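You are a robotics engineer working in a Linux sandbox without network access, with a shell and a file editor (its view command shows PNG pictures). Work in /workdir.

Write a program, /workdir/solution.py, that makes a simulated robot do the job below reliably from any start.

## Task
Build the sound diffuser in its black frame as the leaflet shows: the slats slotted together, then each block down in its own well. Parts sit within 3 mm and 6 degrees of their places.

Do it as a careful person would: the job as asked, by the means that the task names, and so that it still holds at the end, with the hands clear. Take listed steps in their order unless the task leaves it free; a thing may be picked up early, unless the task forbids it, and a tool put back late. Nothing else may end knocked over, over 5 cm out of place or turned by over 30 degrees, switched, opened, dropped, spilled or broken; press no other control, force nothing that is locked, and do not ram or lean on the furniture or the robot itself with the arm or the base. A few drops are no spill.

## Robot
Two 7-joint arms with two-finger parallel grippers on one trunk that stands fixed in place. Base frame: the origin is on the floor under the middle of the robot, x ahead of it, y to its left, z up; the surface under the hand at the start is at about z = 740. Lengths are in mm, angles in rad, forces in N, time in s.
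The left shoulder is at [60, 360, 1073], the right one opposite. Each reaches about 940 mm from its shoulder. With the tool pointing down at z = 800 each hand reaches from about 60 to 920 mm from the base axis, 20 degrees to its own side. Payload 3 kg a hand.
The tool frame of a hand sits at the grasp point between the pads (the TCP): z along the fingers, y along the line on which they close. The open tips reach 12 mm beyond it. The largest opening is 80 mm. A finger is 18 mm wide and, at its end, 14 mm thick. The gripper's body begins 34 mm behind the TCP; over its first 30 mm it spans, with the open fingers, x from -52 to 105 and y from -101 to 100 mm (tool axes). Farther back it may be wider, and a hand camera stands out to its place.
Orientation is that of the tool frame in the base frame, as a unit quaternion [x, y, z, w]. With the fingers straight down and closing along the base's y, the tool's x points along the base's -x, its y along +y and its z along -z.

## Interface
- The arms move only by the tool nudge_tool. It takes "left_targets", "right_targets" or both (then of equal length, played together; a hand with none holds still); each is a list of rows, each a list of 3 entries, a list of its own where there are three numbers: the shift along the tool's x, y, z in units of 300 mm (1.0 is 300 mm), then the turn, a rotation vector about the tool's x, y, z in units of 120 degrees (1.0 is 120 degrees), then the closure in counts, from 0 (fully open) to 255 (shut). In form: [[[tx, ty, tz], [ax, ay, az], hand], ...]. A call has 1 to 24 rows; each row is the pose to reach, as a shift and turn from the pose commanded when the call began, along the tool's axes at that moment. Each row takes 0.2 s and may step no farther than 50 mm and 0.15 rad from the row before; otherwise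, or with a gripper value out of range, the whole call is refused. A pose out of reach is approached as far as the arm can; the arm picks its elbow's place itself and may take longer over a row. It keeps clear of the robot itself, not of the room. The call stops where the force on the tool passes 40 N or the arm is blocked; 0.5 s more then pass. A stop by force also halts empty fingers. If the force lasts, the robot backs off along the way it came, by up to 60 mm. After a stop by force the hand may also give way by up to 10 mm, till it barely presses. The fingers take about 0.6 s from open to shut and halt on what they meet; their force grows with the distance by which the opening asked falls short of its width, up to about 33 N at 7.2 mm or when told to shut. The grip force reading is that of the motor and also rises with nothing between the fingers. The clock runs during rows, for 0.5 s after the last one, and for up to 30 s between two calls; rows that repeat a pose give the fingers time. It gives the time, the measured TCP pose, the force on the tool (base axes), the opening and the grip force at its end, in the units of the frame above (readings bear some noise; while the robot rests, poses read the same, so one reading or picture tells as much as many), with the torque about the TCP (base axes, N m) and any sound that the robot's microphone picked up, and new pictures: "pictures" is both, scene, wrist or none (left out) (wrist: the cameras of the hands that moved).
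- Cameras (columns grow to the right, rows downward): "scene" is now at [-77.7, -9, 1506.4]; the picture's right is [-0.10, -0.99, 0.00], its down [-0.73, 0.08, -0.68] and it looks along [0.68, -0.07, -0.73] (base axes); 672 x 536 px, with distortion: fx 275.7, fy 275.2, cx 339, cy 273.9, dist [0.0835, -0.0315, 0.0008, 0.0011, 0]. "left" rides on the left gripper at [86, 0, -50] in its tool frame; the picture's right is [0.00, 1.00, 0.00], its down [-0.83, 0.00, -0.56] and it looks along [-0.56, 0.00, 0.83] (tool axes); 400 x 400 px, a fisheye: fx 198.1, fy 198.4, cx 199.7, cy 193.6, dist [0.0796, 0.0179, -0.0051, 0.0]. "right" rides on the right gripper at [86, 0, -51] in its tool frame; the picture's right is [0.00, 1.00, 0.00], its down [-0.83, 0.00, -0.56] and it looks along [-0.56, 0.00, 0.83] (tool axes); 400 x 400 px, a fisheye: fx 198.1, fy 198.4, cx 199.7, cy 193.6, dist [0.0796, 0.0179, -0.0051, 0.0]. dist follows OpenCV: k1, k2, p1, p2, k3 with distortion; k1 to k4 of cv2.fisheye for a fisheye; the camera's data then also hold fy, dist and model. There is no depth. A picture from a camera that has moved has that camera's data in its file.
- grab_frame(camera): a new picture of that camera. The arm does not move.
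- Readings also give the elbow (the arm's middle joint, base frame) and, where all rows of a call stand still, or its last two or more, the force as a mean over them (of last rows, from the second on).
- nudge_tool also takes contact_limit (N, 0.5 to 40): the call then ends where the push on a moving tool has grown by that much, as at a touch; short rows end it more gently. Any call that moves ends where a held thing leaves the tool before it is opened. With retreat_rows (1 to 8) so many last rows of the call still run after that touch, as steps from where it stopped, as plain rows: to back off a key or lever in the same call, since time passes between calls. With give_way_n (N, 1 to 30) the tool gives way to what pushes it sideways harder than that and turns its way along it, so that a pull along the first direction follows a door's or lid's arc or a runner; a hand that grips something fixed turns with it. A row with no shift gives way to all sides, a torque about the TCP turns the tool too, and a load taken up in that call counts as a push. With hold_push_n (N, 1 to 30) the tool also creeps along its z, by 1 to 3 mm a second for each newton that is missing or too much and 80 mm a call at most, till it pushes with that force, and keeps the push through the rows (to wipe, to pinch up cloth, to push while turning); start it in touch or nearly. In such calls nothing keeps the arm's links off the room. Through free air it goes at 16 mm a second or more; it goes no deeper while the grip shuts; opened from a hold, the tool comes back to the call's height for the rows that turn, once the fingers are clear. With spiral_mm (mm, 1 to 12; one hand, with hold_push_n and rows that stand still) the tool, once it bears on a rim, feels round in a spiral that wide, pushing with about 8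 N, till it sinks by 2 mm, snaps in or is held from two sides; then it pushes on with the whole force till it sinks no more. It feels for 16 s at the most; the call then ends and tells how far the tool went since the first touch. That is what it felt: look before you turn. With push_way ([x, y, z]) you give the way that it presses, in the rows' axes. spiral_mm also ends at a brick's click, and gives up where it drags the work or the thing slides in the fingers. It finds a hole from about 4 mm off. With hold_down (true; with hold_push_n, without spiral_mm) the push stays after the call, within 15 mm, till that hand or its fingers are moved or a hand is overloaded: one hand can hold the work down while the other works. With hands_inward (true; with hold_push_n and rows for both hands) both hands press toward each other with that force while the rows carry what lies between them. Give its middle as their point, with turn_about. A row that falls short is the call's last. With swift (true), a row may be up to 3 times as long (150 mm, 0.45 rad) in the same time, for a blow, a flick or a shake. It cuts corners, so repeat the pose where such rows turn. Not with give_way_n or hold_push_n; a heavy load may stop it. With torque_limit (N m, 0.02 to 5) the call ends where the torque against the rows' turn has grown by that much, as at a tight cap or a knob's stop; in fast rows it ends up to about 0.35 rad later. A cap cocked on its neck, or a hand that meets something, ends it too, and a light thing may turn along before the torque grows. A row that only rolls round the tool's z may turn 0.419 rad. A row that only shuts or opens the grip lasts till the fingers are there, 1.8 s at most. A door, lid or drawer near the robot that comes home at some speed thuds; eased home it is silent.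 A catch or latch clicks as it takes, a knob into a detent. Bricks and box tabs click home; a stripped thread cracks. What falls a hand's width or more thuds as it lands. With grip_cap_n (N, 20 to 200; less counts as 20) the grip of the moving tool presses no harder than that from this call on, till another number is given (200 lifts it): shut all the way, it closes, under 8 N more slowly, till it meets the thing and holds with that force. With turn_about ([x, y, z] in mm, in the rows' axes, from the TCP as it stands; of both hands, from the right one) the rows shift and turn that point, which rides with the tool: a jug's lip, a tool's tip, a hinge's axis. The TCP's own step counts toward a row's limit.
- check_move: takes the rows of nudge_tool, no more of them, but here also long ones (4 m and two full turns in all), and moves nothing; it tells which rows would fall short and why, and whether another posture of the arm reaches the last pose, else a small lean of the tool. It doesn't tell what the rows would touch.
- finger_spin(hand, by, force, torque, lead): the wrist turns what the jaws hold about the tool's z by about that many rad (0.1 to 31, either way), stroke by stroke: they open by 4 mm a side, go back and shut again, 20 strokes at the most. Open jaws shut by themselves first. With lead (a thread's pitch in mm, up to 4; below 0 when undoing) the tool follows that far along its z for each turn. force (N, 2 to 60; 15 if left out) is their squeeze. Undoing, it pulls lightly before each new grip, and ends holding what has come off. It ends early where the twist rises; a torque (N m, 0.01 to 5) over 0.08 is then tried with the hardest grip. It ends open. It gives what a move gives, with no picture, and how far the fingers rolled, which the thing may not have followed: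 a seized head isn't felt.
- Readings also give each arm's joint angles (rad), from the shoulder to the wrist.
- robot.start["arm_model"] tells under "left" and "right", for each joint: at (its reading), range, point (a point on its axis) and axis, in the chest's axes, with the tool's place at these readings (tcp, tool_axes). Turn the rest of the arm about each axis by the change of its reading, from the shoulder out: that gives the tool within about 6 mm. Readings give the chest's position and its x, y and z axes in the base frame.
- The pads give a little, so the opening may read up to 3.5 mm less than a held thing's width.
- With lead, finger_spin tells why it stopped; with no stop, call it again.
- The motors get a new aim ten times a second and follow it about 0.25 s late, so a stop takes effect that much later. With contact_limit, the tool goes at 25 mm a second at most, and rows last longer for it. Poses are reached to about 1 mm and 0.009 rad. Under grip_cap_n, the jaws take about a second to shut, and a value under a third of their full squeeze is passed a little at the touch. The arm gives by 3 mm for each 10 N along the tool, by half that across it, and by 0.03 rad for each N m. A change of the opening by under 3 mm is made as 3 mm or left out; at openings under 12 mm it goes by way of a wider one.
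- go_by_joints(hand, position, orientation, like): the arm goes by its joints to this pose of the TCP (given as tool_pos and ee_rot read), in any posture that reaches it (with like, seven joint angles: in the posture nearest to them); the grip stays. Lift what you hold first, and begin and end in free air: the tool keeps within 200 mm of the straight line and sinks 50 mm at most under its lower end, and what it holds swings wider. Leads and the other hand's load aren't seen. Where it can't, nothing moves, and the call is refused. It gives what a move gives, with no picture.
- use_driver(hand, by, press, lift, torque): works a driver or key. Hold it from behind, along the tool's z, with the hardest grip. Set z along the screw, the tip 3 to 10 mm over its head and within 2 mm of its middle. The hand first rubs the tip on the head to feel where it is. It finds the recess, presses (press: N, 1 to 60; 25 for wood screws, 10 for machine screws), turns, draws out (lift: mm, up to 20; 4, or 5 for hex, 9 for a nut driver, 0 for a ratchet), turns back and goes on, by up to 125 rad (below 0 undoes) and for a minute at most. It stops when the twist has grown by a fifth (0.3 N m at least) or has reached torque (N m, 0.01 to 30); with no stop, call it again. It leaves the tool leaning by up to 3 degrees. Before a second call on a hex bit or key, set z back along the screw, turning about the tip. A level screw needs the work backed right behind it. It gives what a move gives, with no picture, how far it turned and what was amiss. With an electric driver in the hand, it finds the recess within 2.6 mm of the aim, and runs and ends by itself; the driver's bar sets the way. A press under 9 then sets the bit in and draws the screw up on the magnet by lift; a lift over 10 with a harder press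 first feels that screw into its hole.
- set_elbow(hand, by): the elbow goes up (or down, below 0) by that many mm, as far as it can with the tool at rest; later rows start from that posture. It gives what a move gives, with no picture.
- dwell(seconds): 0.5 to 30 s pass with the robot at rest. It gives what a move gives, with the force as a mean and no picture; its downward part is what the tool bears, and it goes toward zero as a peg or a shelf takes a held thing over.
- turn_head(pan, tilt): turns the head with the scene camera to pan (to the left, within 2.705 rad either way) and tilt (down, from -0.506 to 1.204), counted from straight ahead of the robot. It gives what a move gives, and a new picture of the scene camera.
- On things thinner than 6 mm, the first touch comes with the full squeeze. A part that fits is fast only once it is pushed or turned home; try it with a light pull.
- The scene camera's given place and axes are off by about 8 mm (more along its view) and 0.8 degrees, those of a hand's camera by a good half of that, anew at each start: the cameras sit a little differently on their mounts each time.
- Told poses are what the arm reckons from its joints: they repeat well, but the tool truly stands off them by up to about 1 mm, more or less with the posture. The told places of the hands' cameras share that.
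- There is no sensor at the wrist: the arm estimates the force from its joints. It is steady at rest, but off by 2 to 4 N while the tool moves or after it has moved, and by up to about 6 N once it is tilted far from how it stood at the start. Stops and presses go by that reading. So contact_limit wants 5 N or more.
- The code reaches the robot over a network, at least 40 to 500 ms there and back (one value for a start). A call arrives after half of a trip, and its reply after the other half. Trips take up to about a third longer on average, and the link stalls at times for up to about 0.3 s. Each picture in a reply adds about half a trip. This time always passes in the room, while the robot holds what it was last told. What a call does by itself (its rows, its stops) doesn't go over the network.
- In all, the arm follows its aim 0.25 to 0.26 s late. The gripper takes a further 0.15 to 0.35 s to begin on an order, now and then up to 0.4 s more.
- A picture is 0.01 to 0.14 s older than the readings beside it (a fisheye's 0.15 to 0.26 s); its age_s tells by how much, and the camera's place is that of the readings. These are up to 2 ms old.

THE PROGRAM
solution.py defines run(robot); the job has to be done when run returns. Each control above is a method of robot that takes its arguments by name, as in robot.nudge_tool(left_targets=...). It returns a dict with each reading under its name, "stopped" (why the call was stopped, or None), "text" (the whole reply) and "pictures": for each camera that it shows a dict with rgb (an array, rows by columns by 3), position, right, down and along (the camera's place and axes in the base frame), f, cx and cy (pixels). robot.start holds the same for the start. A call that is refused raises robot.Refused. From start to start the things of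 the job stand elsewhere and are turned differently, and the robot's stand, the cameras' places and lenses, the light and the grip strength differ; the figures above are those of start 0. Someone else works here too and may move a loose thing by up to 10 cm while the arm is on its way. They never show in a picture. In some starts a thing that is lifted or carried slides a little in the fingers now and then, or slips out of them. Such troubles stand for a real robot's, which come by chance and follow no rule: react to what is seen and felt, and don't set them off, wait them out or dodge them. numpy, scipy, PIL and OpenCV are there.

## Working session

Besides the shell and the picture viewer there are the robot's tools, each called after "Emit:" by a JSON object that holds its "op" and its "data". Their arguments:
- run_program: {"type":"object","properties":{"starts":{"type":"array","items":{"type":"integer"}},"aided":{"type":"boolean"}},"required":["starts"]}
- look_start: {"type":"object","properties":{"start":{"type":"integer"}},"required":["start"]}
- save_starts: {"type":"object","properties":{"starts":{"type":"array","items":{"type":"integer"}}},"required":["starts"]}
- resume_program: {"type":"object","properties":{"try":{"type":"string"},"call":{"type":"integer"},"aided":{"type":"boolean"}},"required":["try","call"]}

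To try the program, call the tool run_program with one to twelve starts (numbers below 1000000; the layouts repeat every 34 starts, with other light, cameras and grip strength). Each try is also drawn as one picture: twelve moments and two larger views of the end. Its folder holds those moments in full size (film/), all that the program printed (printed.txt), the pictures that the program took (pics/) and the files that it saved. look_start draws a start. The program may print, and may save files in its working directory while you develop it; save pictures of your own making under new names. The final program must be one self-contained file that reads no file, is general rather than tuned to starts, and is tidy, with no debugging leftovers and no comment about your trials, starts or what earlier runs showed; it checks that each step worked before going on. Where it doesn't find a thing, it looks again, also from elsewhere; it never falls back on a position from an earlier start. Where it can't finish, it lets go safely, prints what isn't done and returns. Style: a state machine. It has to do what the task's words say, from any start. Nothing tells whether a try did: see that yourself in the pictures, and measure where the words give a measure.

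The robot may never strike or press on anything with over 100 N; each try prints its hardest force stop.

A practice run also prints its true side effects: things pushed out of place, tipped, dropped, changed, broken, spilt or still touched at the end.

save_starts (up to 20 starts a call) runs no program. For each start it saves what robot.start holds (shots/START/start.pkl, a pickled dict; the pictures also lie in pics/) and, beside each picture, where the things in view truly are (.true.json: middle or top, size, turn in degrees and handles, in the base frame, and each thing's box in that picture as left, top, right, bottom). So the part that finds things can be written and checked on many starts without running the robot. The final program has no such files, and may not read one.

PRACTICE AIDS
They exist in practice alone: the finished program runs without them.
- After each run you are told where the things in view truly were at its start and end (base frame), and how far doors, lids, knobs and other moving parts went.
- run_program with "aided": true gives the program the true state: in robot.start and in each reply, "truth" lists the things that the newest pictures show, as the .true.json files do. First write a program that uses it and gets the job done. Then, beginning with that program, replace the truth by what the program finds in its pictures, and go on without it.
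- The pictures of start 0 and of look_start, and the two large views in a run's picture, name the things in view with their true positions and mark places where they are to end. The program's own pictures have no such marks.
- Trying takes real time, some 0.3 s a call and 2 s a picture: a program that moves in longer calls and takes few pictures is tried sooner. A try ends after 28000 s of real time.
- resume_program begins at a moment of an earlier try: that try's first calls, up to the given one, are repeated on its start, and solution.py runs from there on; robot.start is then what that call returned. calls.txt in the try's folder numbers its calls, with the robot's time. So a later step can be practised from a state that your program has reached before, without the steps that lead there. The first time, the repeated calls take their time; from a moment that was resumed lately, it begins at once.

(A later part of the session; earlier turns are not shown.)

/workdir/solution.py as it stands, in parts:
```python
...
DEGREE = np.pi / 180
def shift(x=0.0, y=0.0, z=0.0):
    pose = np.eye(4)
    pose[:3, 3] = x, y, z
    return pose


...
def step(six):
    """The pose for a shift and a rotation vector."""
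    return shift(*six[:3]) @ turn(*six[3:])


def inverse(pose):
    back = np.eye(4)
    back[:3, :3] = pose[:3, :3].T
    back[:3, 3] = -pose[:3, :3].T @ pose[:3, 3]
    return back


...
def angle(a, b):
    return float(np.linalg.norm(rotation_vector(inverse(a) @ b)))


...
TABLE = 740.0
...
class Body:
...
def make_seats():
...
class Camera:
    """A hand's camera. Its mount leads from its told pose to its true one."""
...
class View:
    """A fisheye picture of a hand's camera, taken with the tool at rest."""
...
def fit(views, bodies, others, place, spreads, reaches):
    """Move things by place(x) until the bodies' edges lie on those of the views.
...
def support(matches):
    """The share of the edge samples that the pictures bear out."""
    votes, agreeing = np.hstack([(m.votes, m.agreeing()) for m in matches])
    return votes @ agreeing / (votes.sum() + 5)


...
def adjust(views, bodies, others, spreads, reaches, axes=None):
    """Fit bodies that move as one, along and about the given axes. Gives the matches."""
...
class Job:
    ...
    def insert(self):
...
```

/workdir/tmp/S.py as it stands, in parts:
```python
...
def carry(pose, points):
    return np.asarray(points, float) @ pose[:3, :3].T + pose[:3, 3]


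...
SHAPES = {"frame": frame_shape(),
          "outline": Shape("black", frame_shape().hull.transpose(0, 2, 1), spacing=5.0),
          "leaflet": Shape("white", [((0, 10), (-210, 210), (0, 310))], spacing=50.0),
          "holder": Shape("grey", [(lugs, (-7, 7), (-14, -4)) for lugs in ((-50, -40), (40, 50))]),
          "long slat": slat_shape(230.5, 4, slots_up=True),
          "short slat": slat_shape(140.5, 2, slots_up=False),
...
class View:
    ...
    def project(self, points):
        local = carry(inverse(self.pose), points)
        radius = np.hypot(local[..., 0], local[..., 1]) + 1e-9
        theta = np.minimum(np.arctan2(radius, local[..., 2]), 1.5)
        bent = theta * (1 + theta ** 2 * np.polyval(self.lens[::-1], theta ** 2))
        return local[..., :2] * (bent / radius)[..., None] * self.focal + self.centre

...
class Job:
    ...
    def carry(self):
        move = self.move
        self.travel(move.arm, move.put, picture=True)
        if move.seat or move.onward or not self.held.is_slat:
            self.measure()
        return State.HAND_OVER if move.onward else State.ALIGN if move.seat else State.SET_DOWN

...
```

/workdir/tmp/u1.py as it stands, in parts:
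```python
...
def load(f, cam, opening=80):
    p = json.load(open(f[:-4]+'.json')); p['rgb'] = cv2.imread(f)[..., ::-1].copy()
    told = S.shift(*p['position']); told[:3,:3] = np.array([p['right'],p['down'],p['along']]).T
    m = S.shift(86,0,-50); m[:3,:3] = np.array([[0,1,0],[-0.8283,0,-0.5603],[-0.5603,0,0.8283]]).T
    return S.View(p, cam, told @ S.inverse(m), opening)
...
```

View /workdir/tmp/t.png

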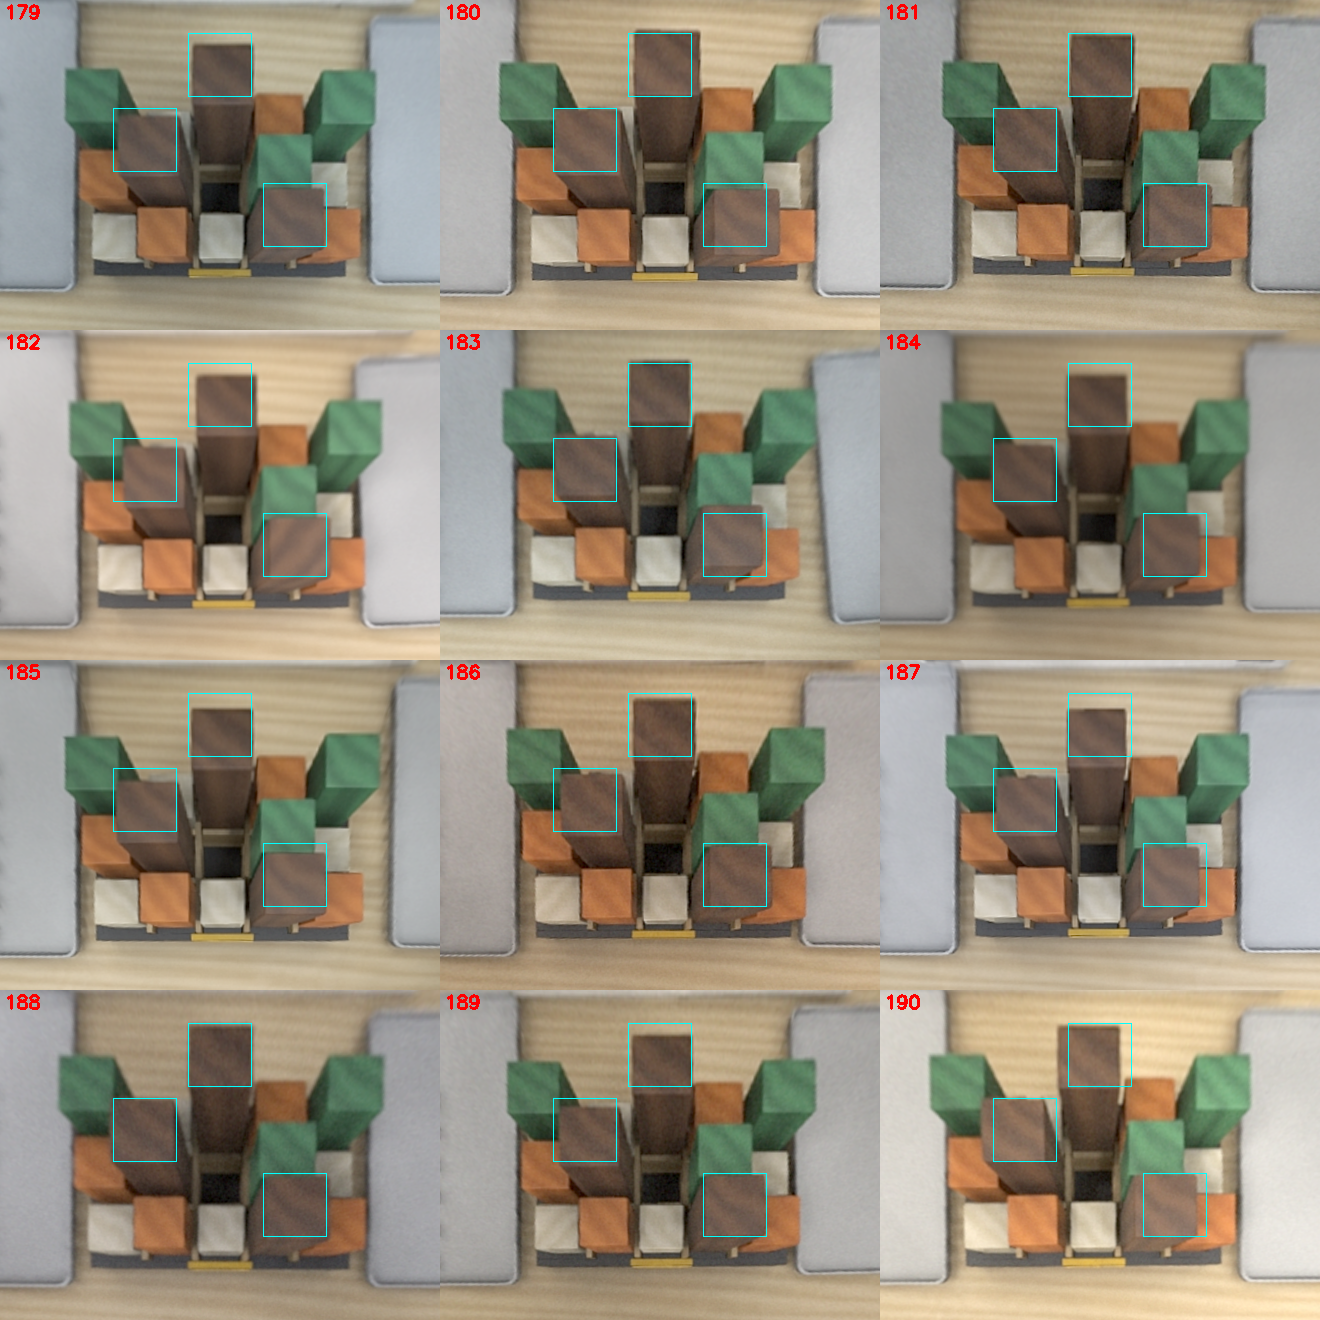

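```bash
cd /workdir; sed -n 198,248p solution.py; sed -n 347,425p solution.py; sed -n 495,572p solution.py; grep -n "def confirm" -A22 solution.py; grep -n "def calibrate(self, views" -A32 solution.py
```

```text
class Body:
    kind: str
    pose: np.ndarray
    mark: float = 0.0               # how well the pictures bore it out when it was found

    @property
    def shape(self):
        return SHAPES[self.kind]

    @property
    def is_slat(self):
        return self.kind.endswith("slat")

    @property
    def corners(self):
        return carry(self.pose, self.shape.corners)

    @property
    def solids(self):
        return solids(self.pose, self.shape.boxes)

    @property
    def is_upright(self):
        return bool(self.pose[2, 2] > 0.7 or (self.pose[2, 2] < -0.7 and not self.is_slat))

    def equal_poses(self):
        """All poses that describe the part as it stands."""
        if self.is_slat:
            return [self.pose, self.pose @ turn(z=np.pi)]
        return [self.pose @ turn(x=flip) @ turn(z=k * np.pi / 2) for flip in (0, np.pi) for k in range(4)]


@dataclass(eq=False)
class Seat:
    """A place in the frame, with its pose in the frame's axes and the part that sits there."""
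    kind: str
    name: str
    pose: np.ndarray
    part: Body = None


def make_seats():
    def seat(kind, name, x, y, yaw=0.0):
        return Seat(kind, f"{kind}, {name}", shift(x, y, FLOOR + SHAPES[kind].size[2] / 2) @ turn(z=yaw))

    seats = [seat("long slat", f"row {i + 1}", (0.5 - i) * PITCH, 0, np.pi / 2) for i in range(2)]
    seats += [seat("short slat", f"column {j + 1}", 0, (1.5 - j) * PITCH) for j in range(4)]
    seats += [seat(f"{colour} block", f"row {i + 1}, column {j + 1}", (1 - i) * PITCH, (2 - j) * PITCH)
              for i, row in enumerate(WELLS) for j, colour in enumerate(row) if colour]
    return sorted(seats, key=lambda s: STEPS.index(s.kind))

class Camera:
    """A hand's camera. Its mount leads from its told pose to its true one."""

    def __init__(self):
        self.mount, self.table_colours = np.eye(4), []

    def balanced(self, rgb, clear):
        """The picture, scaled so that the table top has its standard colour."""
        pixels = cv2.blur(rgb, (3, 3))[::3, ::3][clear[::3, ::3] > 0]
        tints, lit = log_colour(pixels)[:, :2], pixels.mean(1) > 60
        # Whatever the camera's cast, the table is yellower than the white and grey things around it.
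        yellowness = tints[:, 0] - tints[:, 1]
        table = np.median(self.table_colours or pixels[lit & (yellowness > np.percentile(yellowness[lit], 70))], 0)
        for spread in (0.05, 0.04):
            weights = lit * np.exp(-0.5 * (((tints - log_colour(table)[:2]) / [0.6 * spread, spread]) ** 2).sum(1))
            table = (weights @ pixels + table) / (weights.sum() + 1)
        self.table_colours.append(table * TABLE_RGB.mean() / table.mean())
        gain = TABLE_RGB / np.median(self.table_colours, 0) * TABLE_RGB.mean() / table.mean()
        return rgb * gain.astype(np.float32)


class View:
    """A fisheye picture of a hand's camera, taken with the tool at rest."""

    def __init__(self, picture, camera, tool, opening):
        self.camera, self.tool = camera, tool
        self.told = shift(*picture["position"])
        self.told[:3, :3] = Rotation.from_matrix(
            np.array([picture["right"], picture["down"], picture["along"]]).T).as_matrix()
        self.focal = np.array([picture["f"], picture["fy"]])
        self.centre = np.array([picture["cx"], picture["cy"]])
        self.lens = np.array(picture["dist"], float)
        self.clear = self._clear_pixels(picture["rgb"], opening)
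        self.rgb = camera.balanced(picture["rgb"].astype(np.float32), self.clear)
        self.shares = colour_shares(self.rgb, picture["rgb"] >= 250)

    @property
    def pose(self):
        return self.told @ self.camera.mount

    def project(self, points):
        local = carry(inverse(self.pose), points)
        radius = np.hypot(local[..., 0], local[..., 1]) + 1e-9
        theta = np.minimum(np.arctan2(radius, local[..., 2]), 1.5)
        bent = theta * (1 + theta ** 2 * np.polyval(self.lens[::-1], theta ** 2))
        return local[..., :2] * (bent / radius)[..., None] * self.focal + self.centre

    def _clear_pixels(self, rgb, opening):
        """1 where the picture shows neither the hand itself nor the rim of the lens."""
        height, width = rgb.shape[:2]
        grid = np.stack(np.meshgrid(np.arange(1.5, width, 4), np.arange(1.5, height, 4)), -1)
        bent = (grid - self.centre) / self.focal
        thetas = np.linspace(0, 1.5, 100)
        theta = np.interp(np.linalg.norm(bent, axis=-1),
                          thetas * (1 + thetas ** 2 * np.polyval(self.lens[::-1], thetas ** 2)), thetas)
        rays = np.dstack([unit(bent) * np.sin(theta)[..., None], np.cos(theta)]).reshape(-1, 3)
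        in_tool = inverse(self.tool) @ self.pose
        covered = crosses(in_tool[:3, 3], carry(in_tool, 300 * rays), hand_boxes(opening)[:9], margin=1.0)
        clear = cv2.resize((~covered).reshape(grid.shape[:2]).astype(np.uint8), (width, height),
                           interpolation=cv2.INTER_NEAREST)
        columns, rows = np.meshgrid(np.arange(width), np.arange(height))
        clear &= np.hypot(columns - self.centre[0], rows - self.centre[1]) < 0.59 * width
        return cv2.erode(clear, np.ones((5, 5), np.uint8), borderValue=0).astype(np.float32)

    def sees(self, body, points, others):
        """Which of these points of the body are in plain sight?"""
        seen = sample(self.clear, self.project(points)) > 0.5
        for other in [body] + [o for o in others if o is not body]:
            if seen.any():
                back = inverse(other.pose)
                boxes = other.shape.boxes if other is body or other.kind == "frame" else other.shape.hull
                margin = -0.1 if other is body else -0.6 if other.kind == "frame" or other.is_slat else 1.0
                seen[seen] = ~crosses(carry(back, self.pose[:3, 3]), carry(back, points[seen]), boxes, margin)
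        return seen


# ---------------------------------------------------------------------------------------------
# Fitting models to pictures
# ---------------------------------------------------------------------------------------------
def fit(views, bodies, others, place, spreads, reaches):
    """Move things by place(x) until the bodies' edges lie on those of the views.

    spreads are the standard deviations of x beforehand, and reaches the distances in pixels within
    which edges are sought, round by round. Gives the last matches.
    """
    spreads = np.asarray(spreads, float)
    x = np.zeros(len(spreads))                      # in units of the spreads
    for reach in reaches:
        place(x * spreads)
        matches = [Matches(view, body, others, reach) for view in views for body in bodies]
        weights = np.concatenate([m.weights for m in matches])

        def errors(at):
            place(at * spreads)
            return np.concatenate([m.errors() for m in matches])

        error = errors(x)
        slopes = np.array([(errors(x + 0.01 * e) - error) / 0.01 for e in np.eye(len(x))]).T
        change = np.zeros(len(x))
        for tolerance in np.geomspace(reach, max(reach / 5, 0.5), 6):
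            trust = weights / (1 + ((error + slopes @ change) / tolerance) ** 2) ** 2
            known = slopes.T @ (slopes * trust[:, None]) + np.eye(len(x))
            change = -np.linalg.solve(known, slopes.T @ (trust * error) + x)
        x += change
    place(x * spreads)
    return matches


def support(matches):
    """The share of the edge samples that the pictures bear out."""
    votes, agreeing = np.hstack([(m.votes, m.agreeing()) for m in matches])
    return votes @ agreeing / (votes.sum() + 5)


def crosswise_support(matches):
    """The same for ends and slots, which tell a slat from any other long edge."""
    votes, agreeing = np.hstack([(m.votes * m.crosswise, m.agreeing()) for m in matches])
    return (votes @ agreeing + 6) / (votes.sum() + 6)


def adjust(views, bodies, others, spreads, reaches, axes=None):
    """Fit bodies that move as one, along and about the given axes. Gives the matches."""
    axes = shift(*bodies[0].pose[:3, 3]) if axes is None else axes
    in_axes = [inverse(axes) @ body.pose for body in bodies]

    def place(x):
        moved = axes @ step(x)
        for body, pose in zip(bodies, in_axes):
            body.pose = moved @ pose

    return fit(views, bodies, others, place, spreads, reaches)


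def nearest(views, body):
    """Up to three views that show the body best."""
    nearness = [sample(view.clear, view.project(body.corners)).mean() / distance(body.pose, view.pose)
                for view in views]
    return [views[i] for i in np.argsort(nearness)[::-1][:3] if nearness[i] >= 0.55 * max(nearness)]


def coverage(views, body, others):
    """The share of the body's visible faces that shows its colour, and the share that is visible."""
    point, normal = carry(body.pose, body.shape.faces[0]), body.shape.faces[1] @ body.pose[:3, :3].T
    coloured = seen = facing = 1e-9
    for view in views:
        weights = np.maximum((unit(view.pose[:3, 3] - point) * normal).sum(1) - 0.15, 0)
        if body.shape.colour in SHADED:
            weights *= np.maximum(normal[:, 2], 0.05)
        facing += weights.sum()
        weights *= view.sees(body, point, others)
        seen += weights.sum()
        coloured += weights @ sample(view.shares[body.shape.colour], view.project(point))
    return coloured / seen, seen / facing


# ---------------------------------------------------------------------------------------------
# Finding things anywhere
1017:    def confirm(self, views, seat):
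1018-        """Do the views show the seat's part in its place? If not, the seat counts as open again."""
1019-        part, mark = seat.part, self.examine(views, seat.part, [1, 1, 2, 0.01, 0.01, 0.01])
1020-        if mark > 0.3 and self.sits(seat, part):
1021-            self.occupy(seat, part)
1022-        else:
1023-            seat.part = None
1024-        return seat.part is not None
1025-
1026-    def occupy(self, seat, part):
1027-        seat.part, part.pose = part, self.frame.pose @ seat.pose
1028-        self.loose = [other for other in self.loose if other is not part]
1029-
1030-    def _guesses(self, kind, anyhow):
1031-        """Where parts of this kind may be: upright on the table, or anyhow and on anything."""
1032-        middle, guesses = self.frame.pose[:2, 3], []
1033-        places = [(middle + (-20, side * 340), 400, (0, TRAY)) for side in (-1, 1)]
1034-        if anyhow:
1035-            places += [(middle + (0, side * 300), 250, floors) for side in (-1, 1) for floors in ((10,), (RIM,))]
1036-            places += [(middle, 220, floors) for floors in ((FLOOR,), (RIM,), (46,), (63,), (83,), (103,))]
1037-        for (centre, radius, floors), rest in itertools.product(places, [UPRIGHT] + [lying(kind)] * anyhow):
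1038-            length, width, height = extent(kind, rest)
1039-            plan = Plan(self.views, centre, radius, TABLE + np.mean(floors) + height)
935:    def calibrate(self, views):
936-        """Find how the views' camera sits on its mount, from what it shows of the frame."""
937-        camera, roughly, results = views[0].camera, level(self.frame.pose, TABLE), []
938-        outline = Body("outline", roughly)
939-
940-        def place(x):
941-            camera.mount = mount @ step(x[:6])
942-            outline.pose = pose @ step([*x[6:8], 0, 0, 0, x[8]])
943-            self.set_frame(outline.pose)
944-
945-        for offset in itertools.product((0, 5, -5), (0, 5, -5), (0, 10, -10, 20, -20)):
946-            mount, pose = shift(*offset), roughly
947-            # The bare outline comes first, as its edges cannot be mixed up, and the small tilt last.
948-            for body, across, tilt, reaches in ((outline, 0.3, 1e-4, (24, 16, 10)), (outline, 1, 5e-4, (8, 5, 4)),
949-                                                (self.frame, 3, 0.007, (3, 3, 2, 2))):
950-                spreads = [across, across, 7, tilt, tilt, tilt, 15, 15, 0.03]
951-                found = support(fit(views, [body], [], place, spreads, reaches))
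952-                mount, pose = camera.mount, self.frame.pose
953-            results.append((found, mount, pose))
954-            if found > 0.84:
955-                break
956-        found, mount, pose = max(results, key=lambda result: result[0])
957-        place(np.zeros(9))
958-        return found > 0.72
959-
960-    def find_leaflet(self, views):
961-        """The leaflet leans back behind the frame. Its foot is where the table turns white."""
962-        x, y = np.meshgrid(np.arange(110.0, 420, 3), np.arange(-330.0, 331, 6), indexing="ij")
963-        points = carry(self.frame.pose, np.stack([x, y, np.zeros_like(x)], -1))
964-        white = np.mean([sample(view.shares["white"], view.project(points)) for view in views], 0) > 0.4
965-        rows = np.flatnonzero(white.sum(1) > 25)
966-        if len(rows):
967-            middle = y[0, white[rows[0]:rows[0] + 6].any(0)]
```

```bash
cd /workdir; sed -n 1,24p solution.py; grep -n -i -E "\b(start [0-9]|trial|tried|debug|todo|hack|earlier|run [0-9]|practice|test)\b" solution.py; python -m pyflakes solution.py 2>&1 | head; awk 'length>120' solution.py | wc -l; cmp solution.py runs/050_start179/solution.py && echo same; grep -c "" /dev/null; for f in runs/050_*/printed.txt; do grep -h Trouble $f; done | sort | uniq -c; grep -l slipped runs/050_*/printed.txt; grep -l missed runs/050_*/printed.txt
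```

```text
"""Build the sound diffuser that the leaflet shows.

Every thing on the table is modelled as a few boxes. The hand cameras are calibrated on the black
frame, and the parts are located by fitting the edges of their models to the pictures. A state
machine (class Job) then brings one part after the other to its place and checks it there.
Lengths are in mm and poses are 4 x 4 matrices in the base frame, unless something else is said.
"""
import itertools
from collections import Counter
from contextlib import suppress
from dataclasses import dataclass, replace
from enum import Enum, auto

import cv2
import numpy as np
from scipy import ndimage
from scipy.spatial.transform import Rotation

# ---------------------------------------------------------------------------------------------
# Poses
# ---------------------------------------------------------------------------------------------

DEGREE = np.pi / 180

671:                tried = random.normal(np.resize(best, (1500, 6)), np.repeat([10 * spread, spread ** 2], 3))
672:                points = tried[:, None, :3] + inside @ Rotation.from_rotvec(-tried[:, 3:]).as_matrix()
674:                best = tried[np.argsort(-filled)[:15]]
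1497:    # Where a part that has caught on an edge is tried next, in its own axes.
python3.13: No module named pyflakes
0
same
0
      1 Trouble: the fingers have missed the orange block.
      2 Trouble: the fingers have missed the white block.
      1 Trouble: the left arm falls short.
      8 Trouble: the part has slipped from the fingers.
      1 Trouble: the white block is not where it was set down.
runs/050_start181/printed.txt
runs/050_start182/printed.txt
runs/050_start188/printed.txt
runs/050_start181/printed.txt
runs/050_start187/printed.txt
runs/050_start190/printed.txt
```

```bash
cd /workdir; cat > tmp/endfit.py <<'E'
import sys,glob,json,cv2,numpy as np
sys.path.insert(0,'.')
from solution import *
C={179:(610,-40),180:(709,-89),181:(610,10),182:(611,-141),183:(610,10),184:(660,-90),185:(660,10),186:(611,-91),187:(661,-91),188:(611,-90),189:(660,-40),190:(711,-90)}
for s,(cx,cy) in C.items():
    cam=Camera(); views=[]
    for f in sorted(glob.glob(f'runs/050_start{s}/pics/*.png'))[-3:]:
        j=json.load(open(f[:-3]+'json')); j['rgb']=cv2.imread(f)[...,::-1].copy()
        told=shift(*j['position']); told[:3,:3]=np.array([j['right'],j['down'],j['along']]).T
        m=shift(86,0,-51); m[:3,:3]=np.array([[0,1,0],[-.8284,0,-.56],[-.56,0,.8284]]).T
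        views.append(View(j,cam,told@inverse(m),80))
    F=shift(cx,cy,TABLE); frame=Body('frame',F); seats=make_seats()
    B=[Body(x.kind,F@x.pose) for x in seats]; allb=B+[frame]
    known=[b for b in B if not b.is_slat and 'brown' not in b.kind]
    def place(x): cam.mount=step(x)
    sup=support(fit(views,known,allb,place,[4,4,7,.01,.01,.01],(10,8,6,4,3,2,2)))
    out=[]
    for b,x in zip(B,seats):
        if 'brown' in b.kind:
            g=F@x.pose; q=support(adjust(views,[b],allb,[3,3,5,.05,.05,.05],(5,4,3,2,2)))
            out.append(f"{np.round((b.pose-g)[:3,3],1)} {angle(b.pose,g)/DEGREE:.1f}deg q{q:.2f}")
    print(s,f'{sup:.2f}',' | '.join(out))
E
python tmp/endfit.py
```

```text
179 0.74 [-1.1 -1.  -0.7] 0.7deg q0.76 | [-1.3 -2.  -0.4] 1.1deg q0.75 | [-0.1 -1.  -0.3] 1.3deg q0.66
180 0.74 [ 1.5 -0.5  0.7] 1.0deg q0.73 | [0.5 0.2 1.3] 0.9deg q0.83 | [-0.2 -1.   0.4] 0.9deg q0.81
181 0.69 [ 0.   1.3 -0.8] 1.8deg q0.86 | [ 1.  -0.4  0.8] 1.1deg q0.70 | [ 1.3 -2.4  0.2] 1.4deg q0.69
182 0.74 [-0.2  0.1 -1.9] 0.4deg q0.71 | [-0.1  0.  -0.1] 0.7deg q0.82 | [ 0.2 -0.2 -0.1] 0.2deg q0.70
183 0.64 [-1.2  0.4 -0.5] 1.1deg q0.78 | [-2.   0.8  0.4] 1.5deg q0.75 | [1.6 0.2 0.7] 1.1deg q0.64
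184 0.72 [-0.6 -0.8 -1.5] 1.2deg q0.79 | [ 0.8  0.1 -0.6] 0.4deg q0.74 | [ 0.8 -1.1 -0.7] 0.6deg q0.69
185 0.58 [-1.3 -0.7 -1.5] 1.3deg q0.78 | [-1.1  1.5 -5. ] 1.2deg q0.77 | [-1.  -0.7 -3.8] 1.3deg q0.68
186 0.78 [ 0.5  1.5 -0.4] 0.4deg q0.79 | [-0.7 -1.3 -0.1] 1.6deg q0.82 | [ 0.9 -0.7  0.8] 1.4deg q0.69
187 0.65 [-0.2  0.7 -0.9] 1.7deg q0.77 | [ 1.   1.6 -2. ] 1.3deg q0.86 | [-0.5 -1.1 -2.2] 1.1deg q0.85
188 0.71 [ 0.4  0.8 -1.7] 1.3deg q0.76 | [ 0.6  0.3 -0.8] 1.2deg q0.82 | [ 0.5 -1.5 -1. ] 1.4deg q0.58
189 0.77 [-0.3 -0.9 -1. ] 0.5deg q0.84 | [-0.3 -0.4 -1. ] 1.4deg q0.83 | [ 0.9 -1.4 -0. ] 2.3deg q0.69
190 0.73 [-0.5  0.4 -1.2] 0.5deg q0.75 | [0.1 0.5 0.5] 0.6deg q0.78 | [-0.2 -0.6  0.5] 1.9deg q0.67
```

```bash
cd /workdir; python - <<'E'
s=open('tmp/endfit.py').read()
s=s.replace("for s,(cx,cy) in C.items():","for s,(cx,cy) in [(k,C[k]) for k in (185,187,181,183)]:")
s=s.replace("""    def place(x): cam.mount=step(x)
    sup=support(fit(views,known,allb,place,[4,4,7,.01,.01,.01],(10,8,6,4,3,2,2)))
""","""    res=[]
    for o in itertools.product((0,4,-4),(0,4,-4),(0,6,-6)):
        def place(x): cam.mount=shift(*o)@step(x)
        res.append((support(fit(views,known,allb,place,[4,4,7,.01,.01,.01],(6,4,3,2,2))),cam.mount))
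    sup,cam.mount=max(res,key=lambda r:r[0]); print('   mount',cam.mount[:3,3].round(1))
""")
open('tmp/endfit2.py','w').write(s)
E
python tmp/endfit2.py
```

```text
   mount [ 1.7  1.2 -1.4]
185 0.60 [-1.2 -0.4 -1.7] 1.1deg q0.80 | [-1.2  1.6 -5.3] 1.3deg q0.71 | [-1.2 -0.6 -3.8] 1.4deg q0.68
   mount [ 1.4  1.  -9.1]
187 0.66 [-0.2  0.7 -1. ] 1.7deg q0.77 | [ 1.1  1.6 -2. ] 1.4deg q0.86 | [-0.5 -1.1 -2.3] 1.0deg q0.84
   mount [-2.3  2.   2.8]
181 0.70 [-0.   1.3 -0.8] 1.8deg q0.85 | [ 1.  -0.4  0.8] 1.2deg q0.66 | [ 1.1 -2.4  0.2] 1.4deg q0.68
   mount [ 0.1 -2.3 -5.4]
183 0.66 [-1.2  0.1 -0.8] 1.1deg q0.74 | [-2.   0.7  0.5] 1.6deg q0.71 | [1.8 0.2 0.6] 1.2deg q0.60
```

```bash
cd /workdir; python - <<'E'
s=open('tmp/endfit2.py').read().replace("(185,187,181,183)","(185,)")
s+='''
    T=[]
    for v in views:
        im=cv2.resize(np.clip(v.rgb,0,255).astype(np.uint8)[...,::-1],None,fx=4,fy=4,interpolation=cv2.INTER_CUBIC)
        im=(255*(im/255.)**0.7).astype(np.uint8)
        for x in seats:
            if 'block' in x.kind:
                h=SHAPES[x.kind].size[2]/2
                P=carry(F@x.pose,np.array([(-19,-19,h),(19,-19,h),(19,19,h),(-19,19,h)],float))
                if 'brown' in x.kind or 'green' in x.kind:
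                    cv2.polylines(im,[((v.project(P)+.5)*4).astype(np.int32)],True,(255,255,0),1)
        c=((v.project(np.array([[cx,cy,820.]]))[0])*4).astype(int)
        T.append(im[max(c[1]-330,0):max(c[1]-330,0)+660,max(c[0]-330,0):max(c[0]-330,0)+660])
    cv2.imwrite('tmp/t.png',np.hstack(T))
    for k in ('white','orange','green'):
        for b,x in zip(B,seats):
            if k in b.kind:
                g=F@x.pose; q=support(adjust(views,[b],allb,[3,3,5,.05,.05,.05],(5,4,3,2,2))); print(x.name,np.round((b.pose-g)[:3,3],1),round(q,2))
'''
open('tmp/endfit3.py','w').write(s)
E
rm -f tmp/t.png; python tmp/endfit3.py
```

```text
   mount [ 1.7  1.2 -1.4]
185 0.60 [-1.2 -0.4 -1.7] 1.1deg q0.80 | [-1.2  1.6 -5.3] 1.3deg q0.71 | [-1.2 -0.6 -3.8] 1.4deg q0.68
white block, row 1, column 2 [ 1.2 -2.3 -4. ] 0.65
white block, row 2, column 5 [-1.4 -1.6 -3.3] 0.78
white block, row 3, column 1 [-1.6  0.9 -3.3] 0.63
white block, row 3, column 3 [-1.3 -0.6 -5. ] 0.8
orange block, row 1, column 4 [-0.2 -1.7 -2.5] 0.83
orange block, row 2, column 1 [-1.   0.8 -4.6] 0.8
orange block, row 3, column 2 [-1.4  0.5 -5.8] 0.76
orange block, row 3, column 5 [-1.6 -2.2 -3.8] 0.68
green block, row 1, column 1 [-1.4  1.7 -2.7] 0.64
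green block, row 1, column 5 [ 0.8 -1.6 -2.4] 0.85
green block, row 2, column 4 [-0.1 -1.2 -2.5] 0.82
```

View /workdir/tmp/t.png

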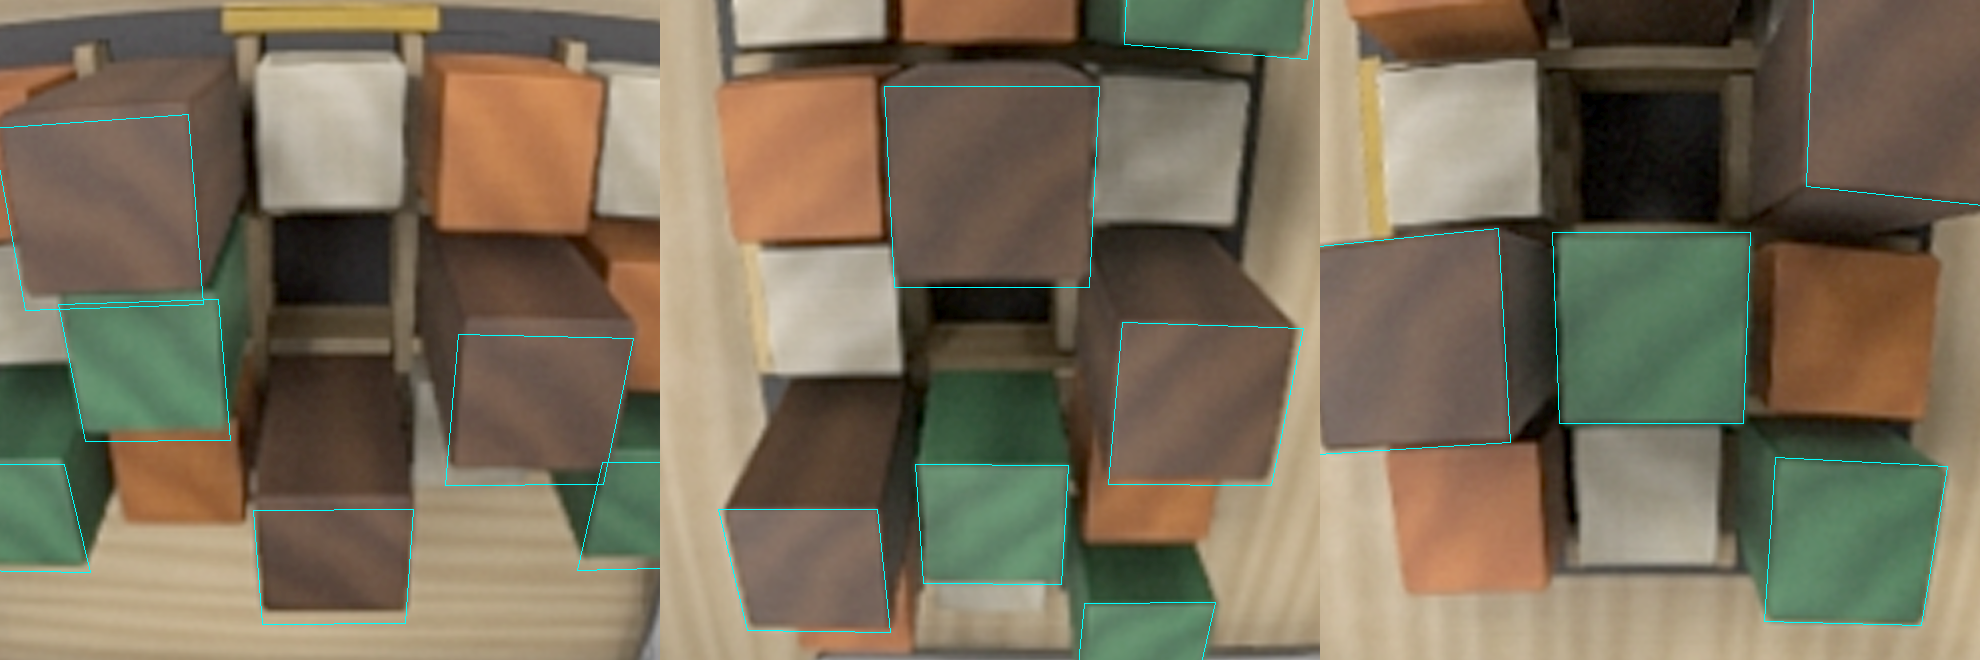

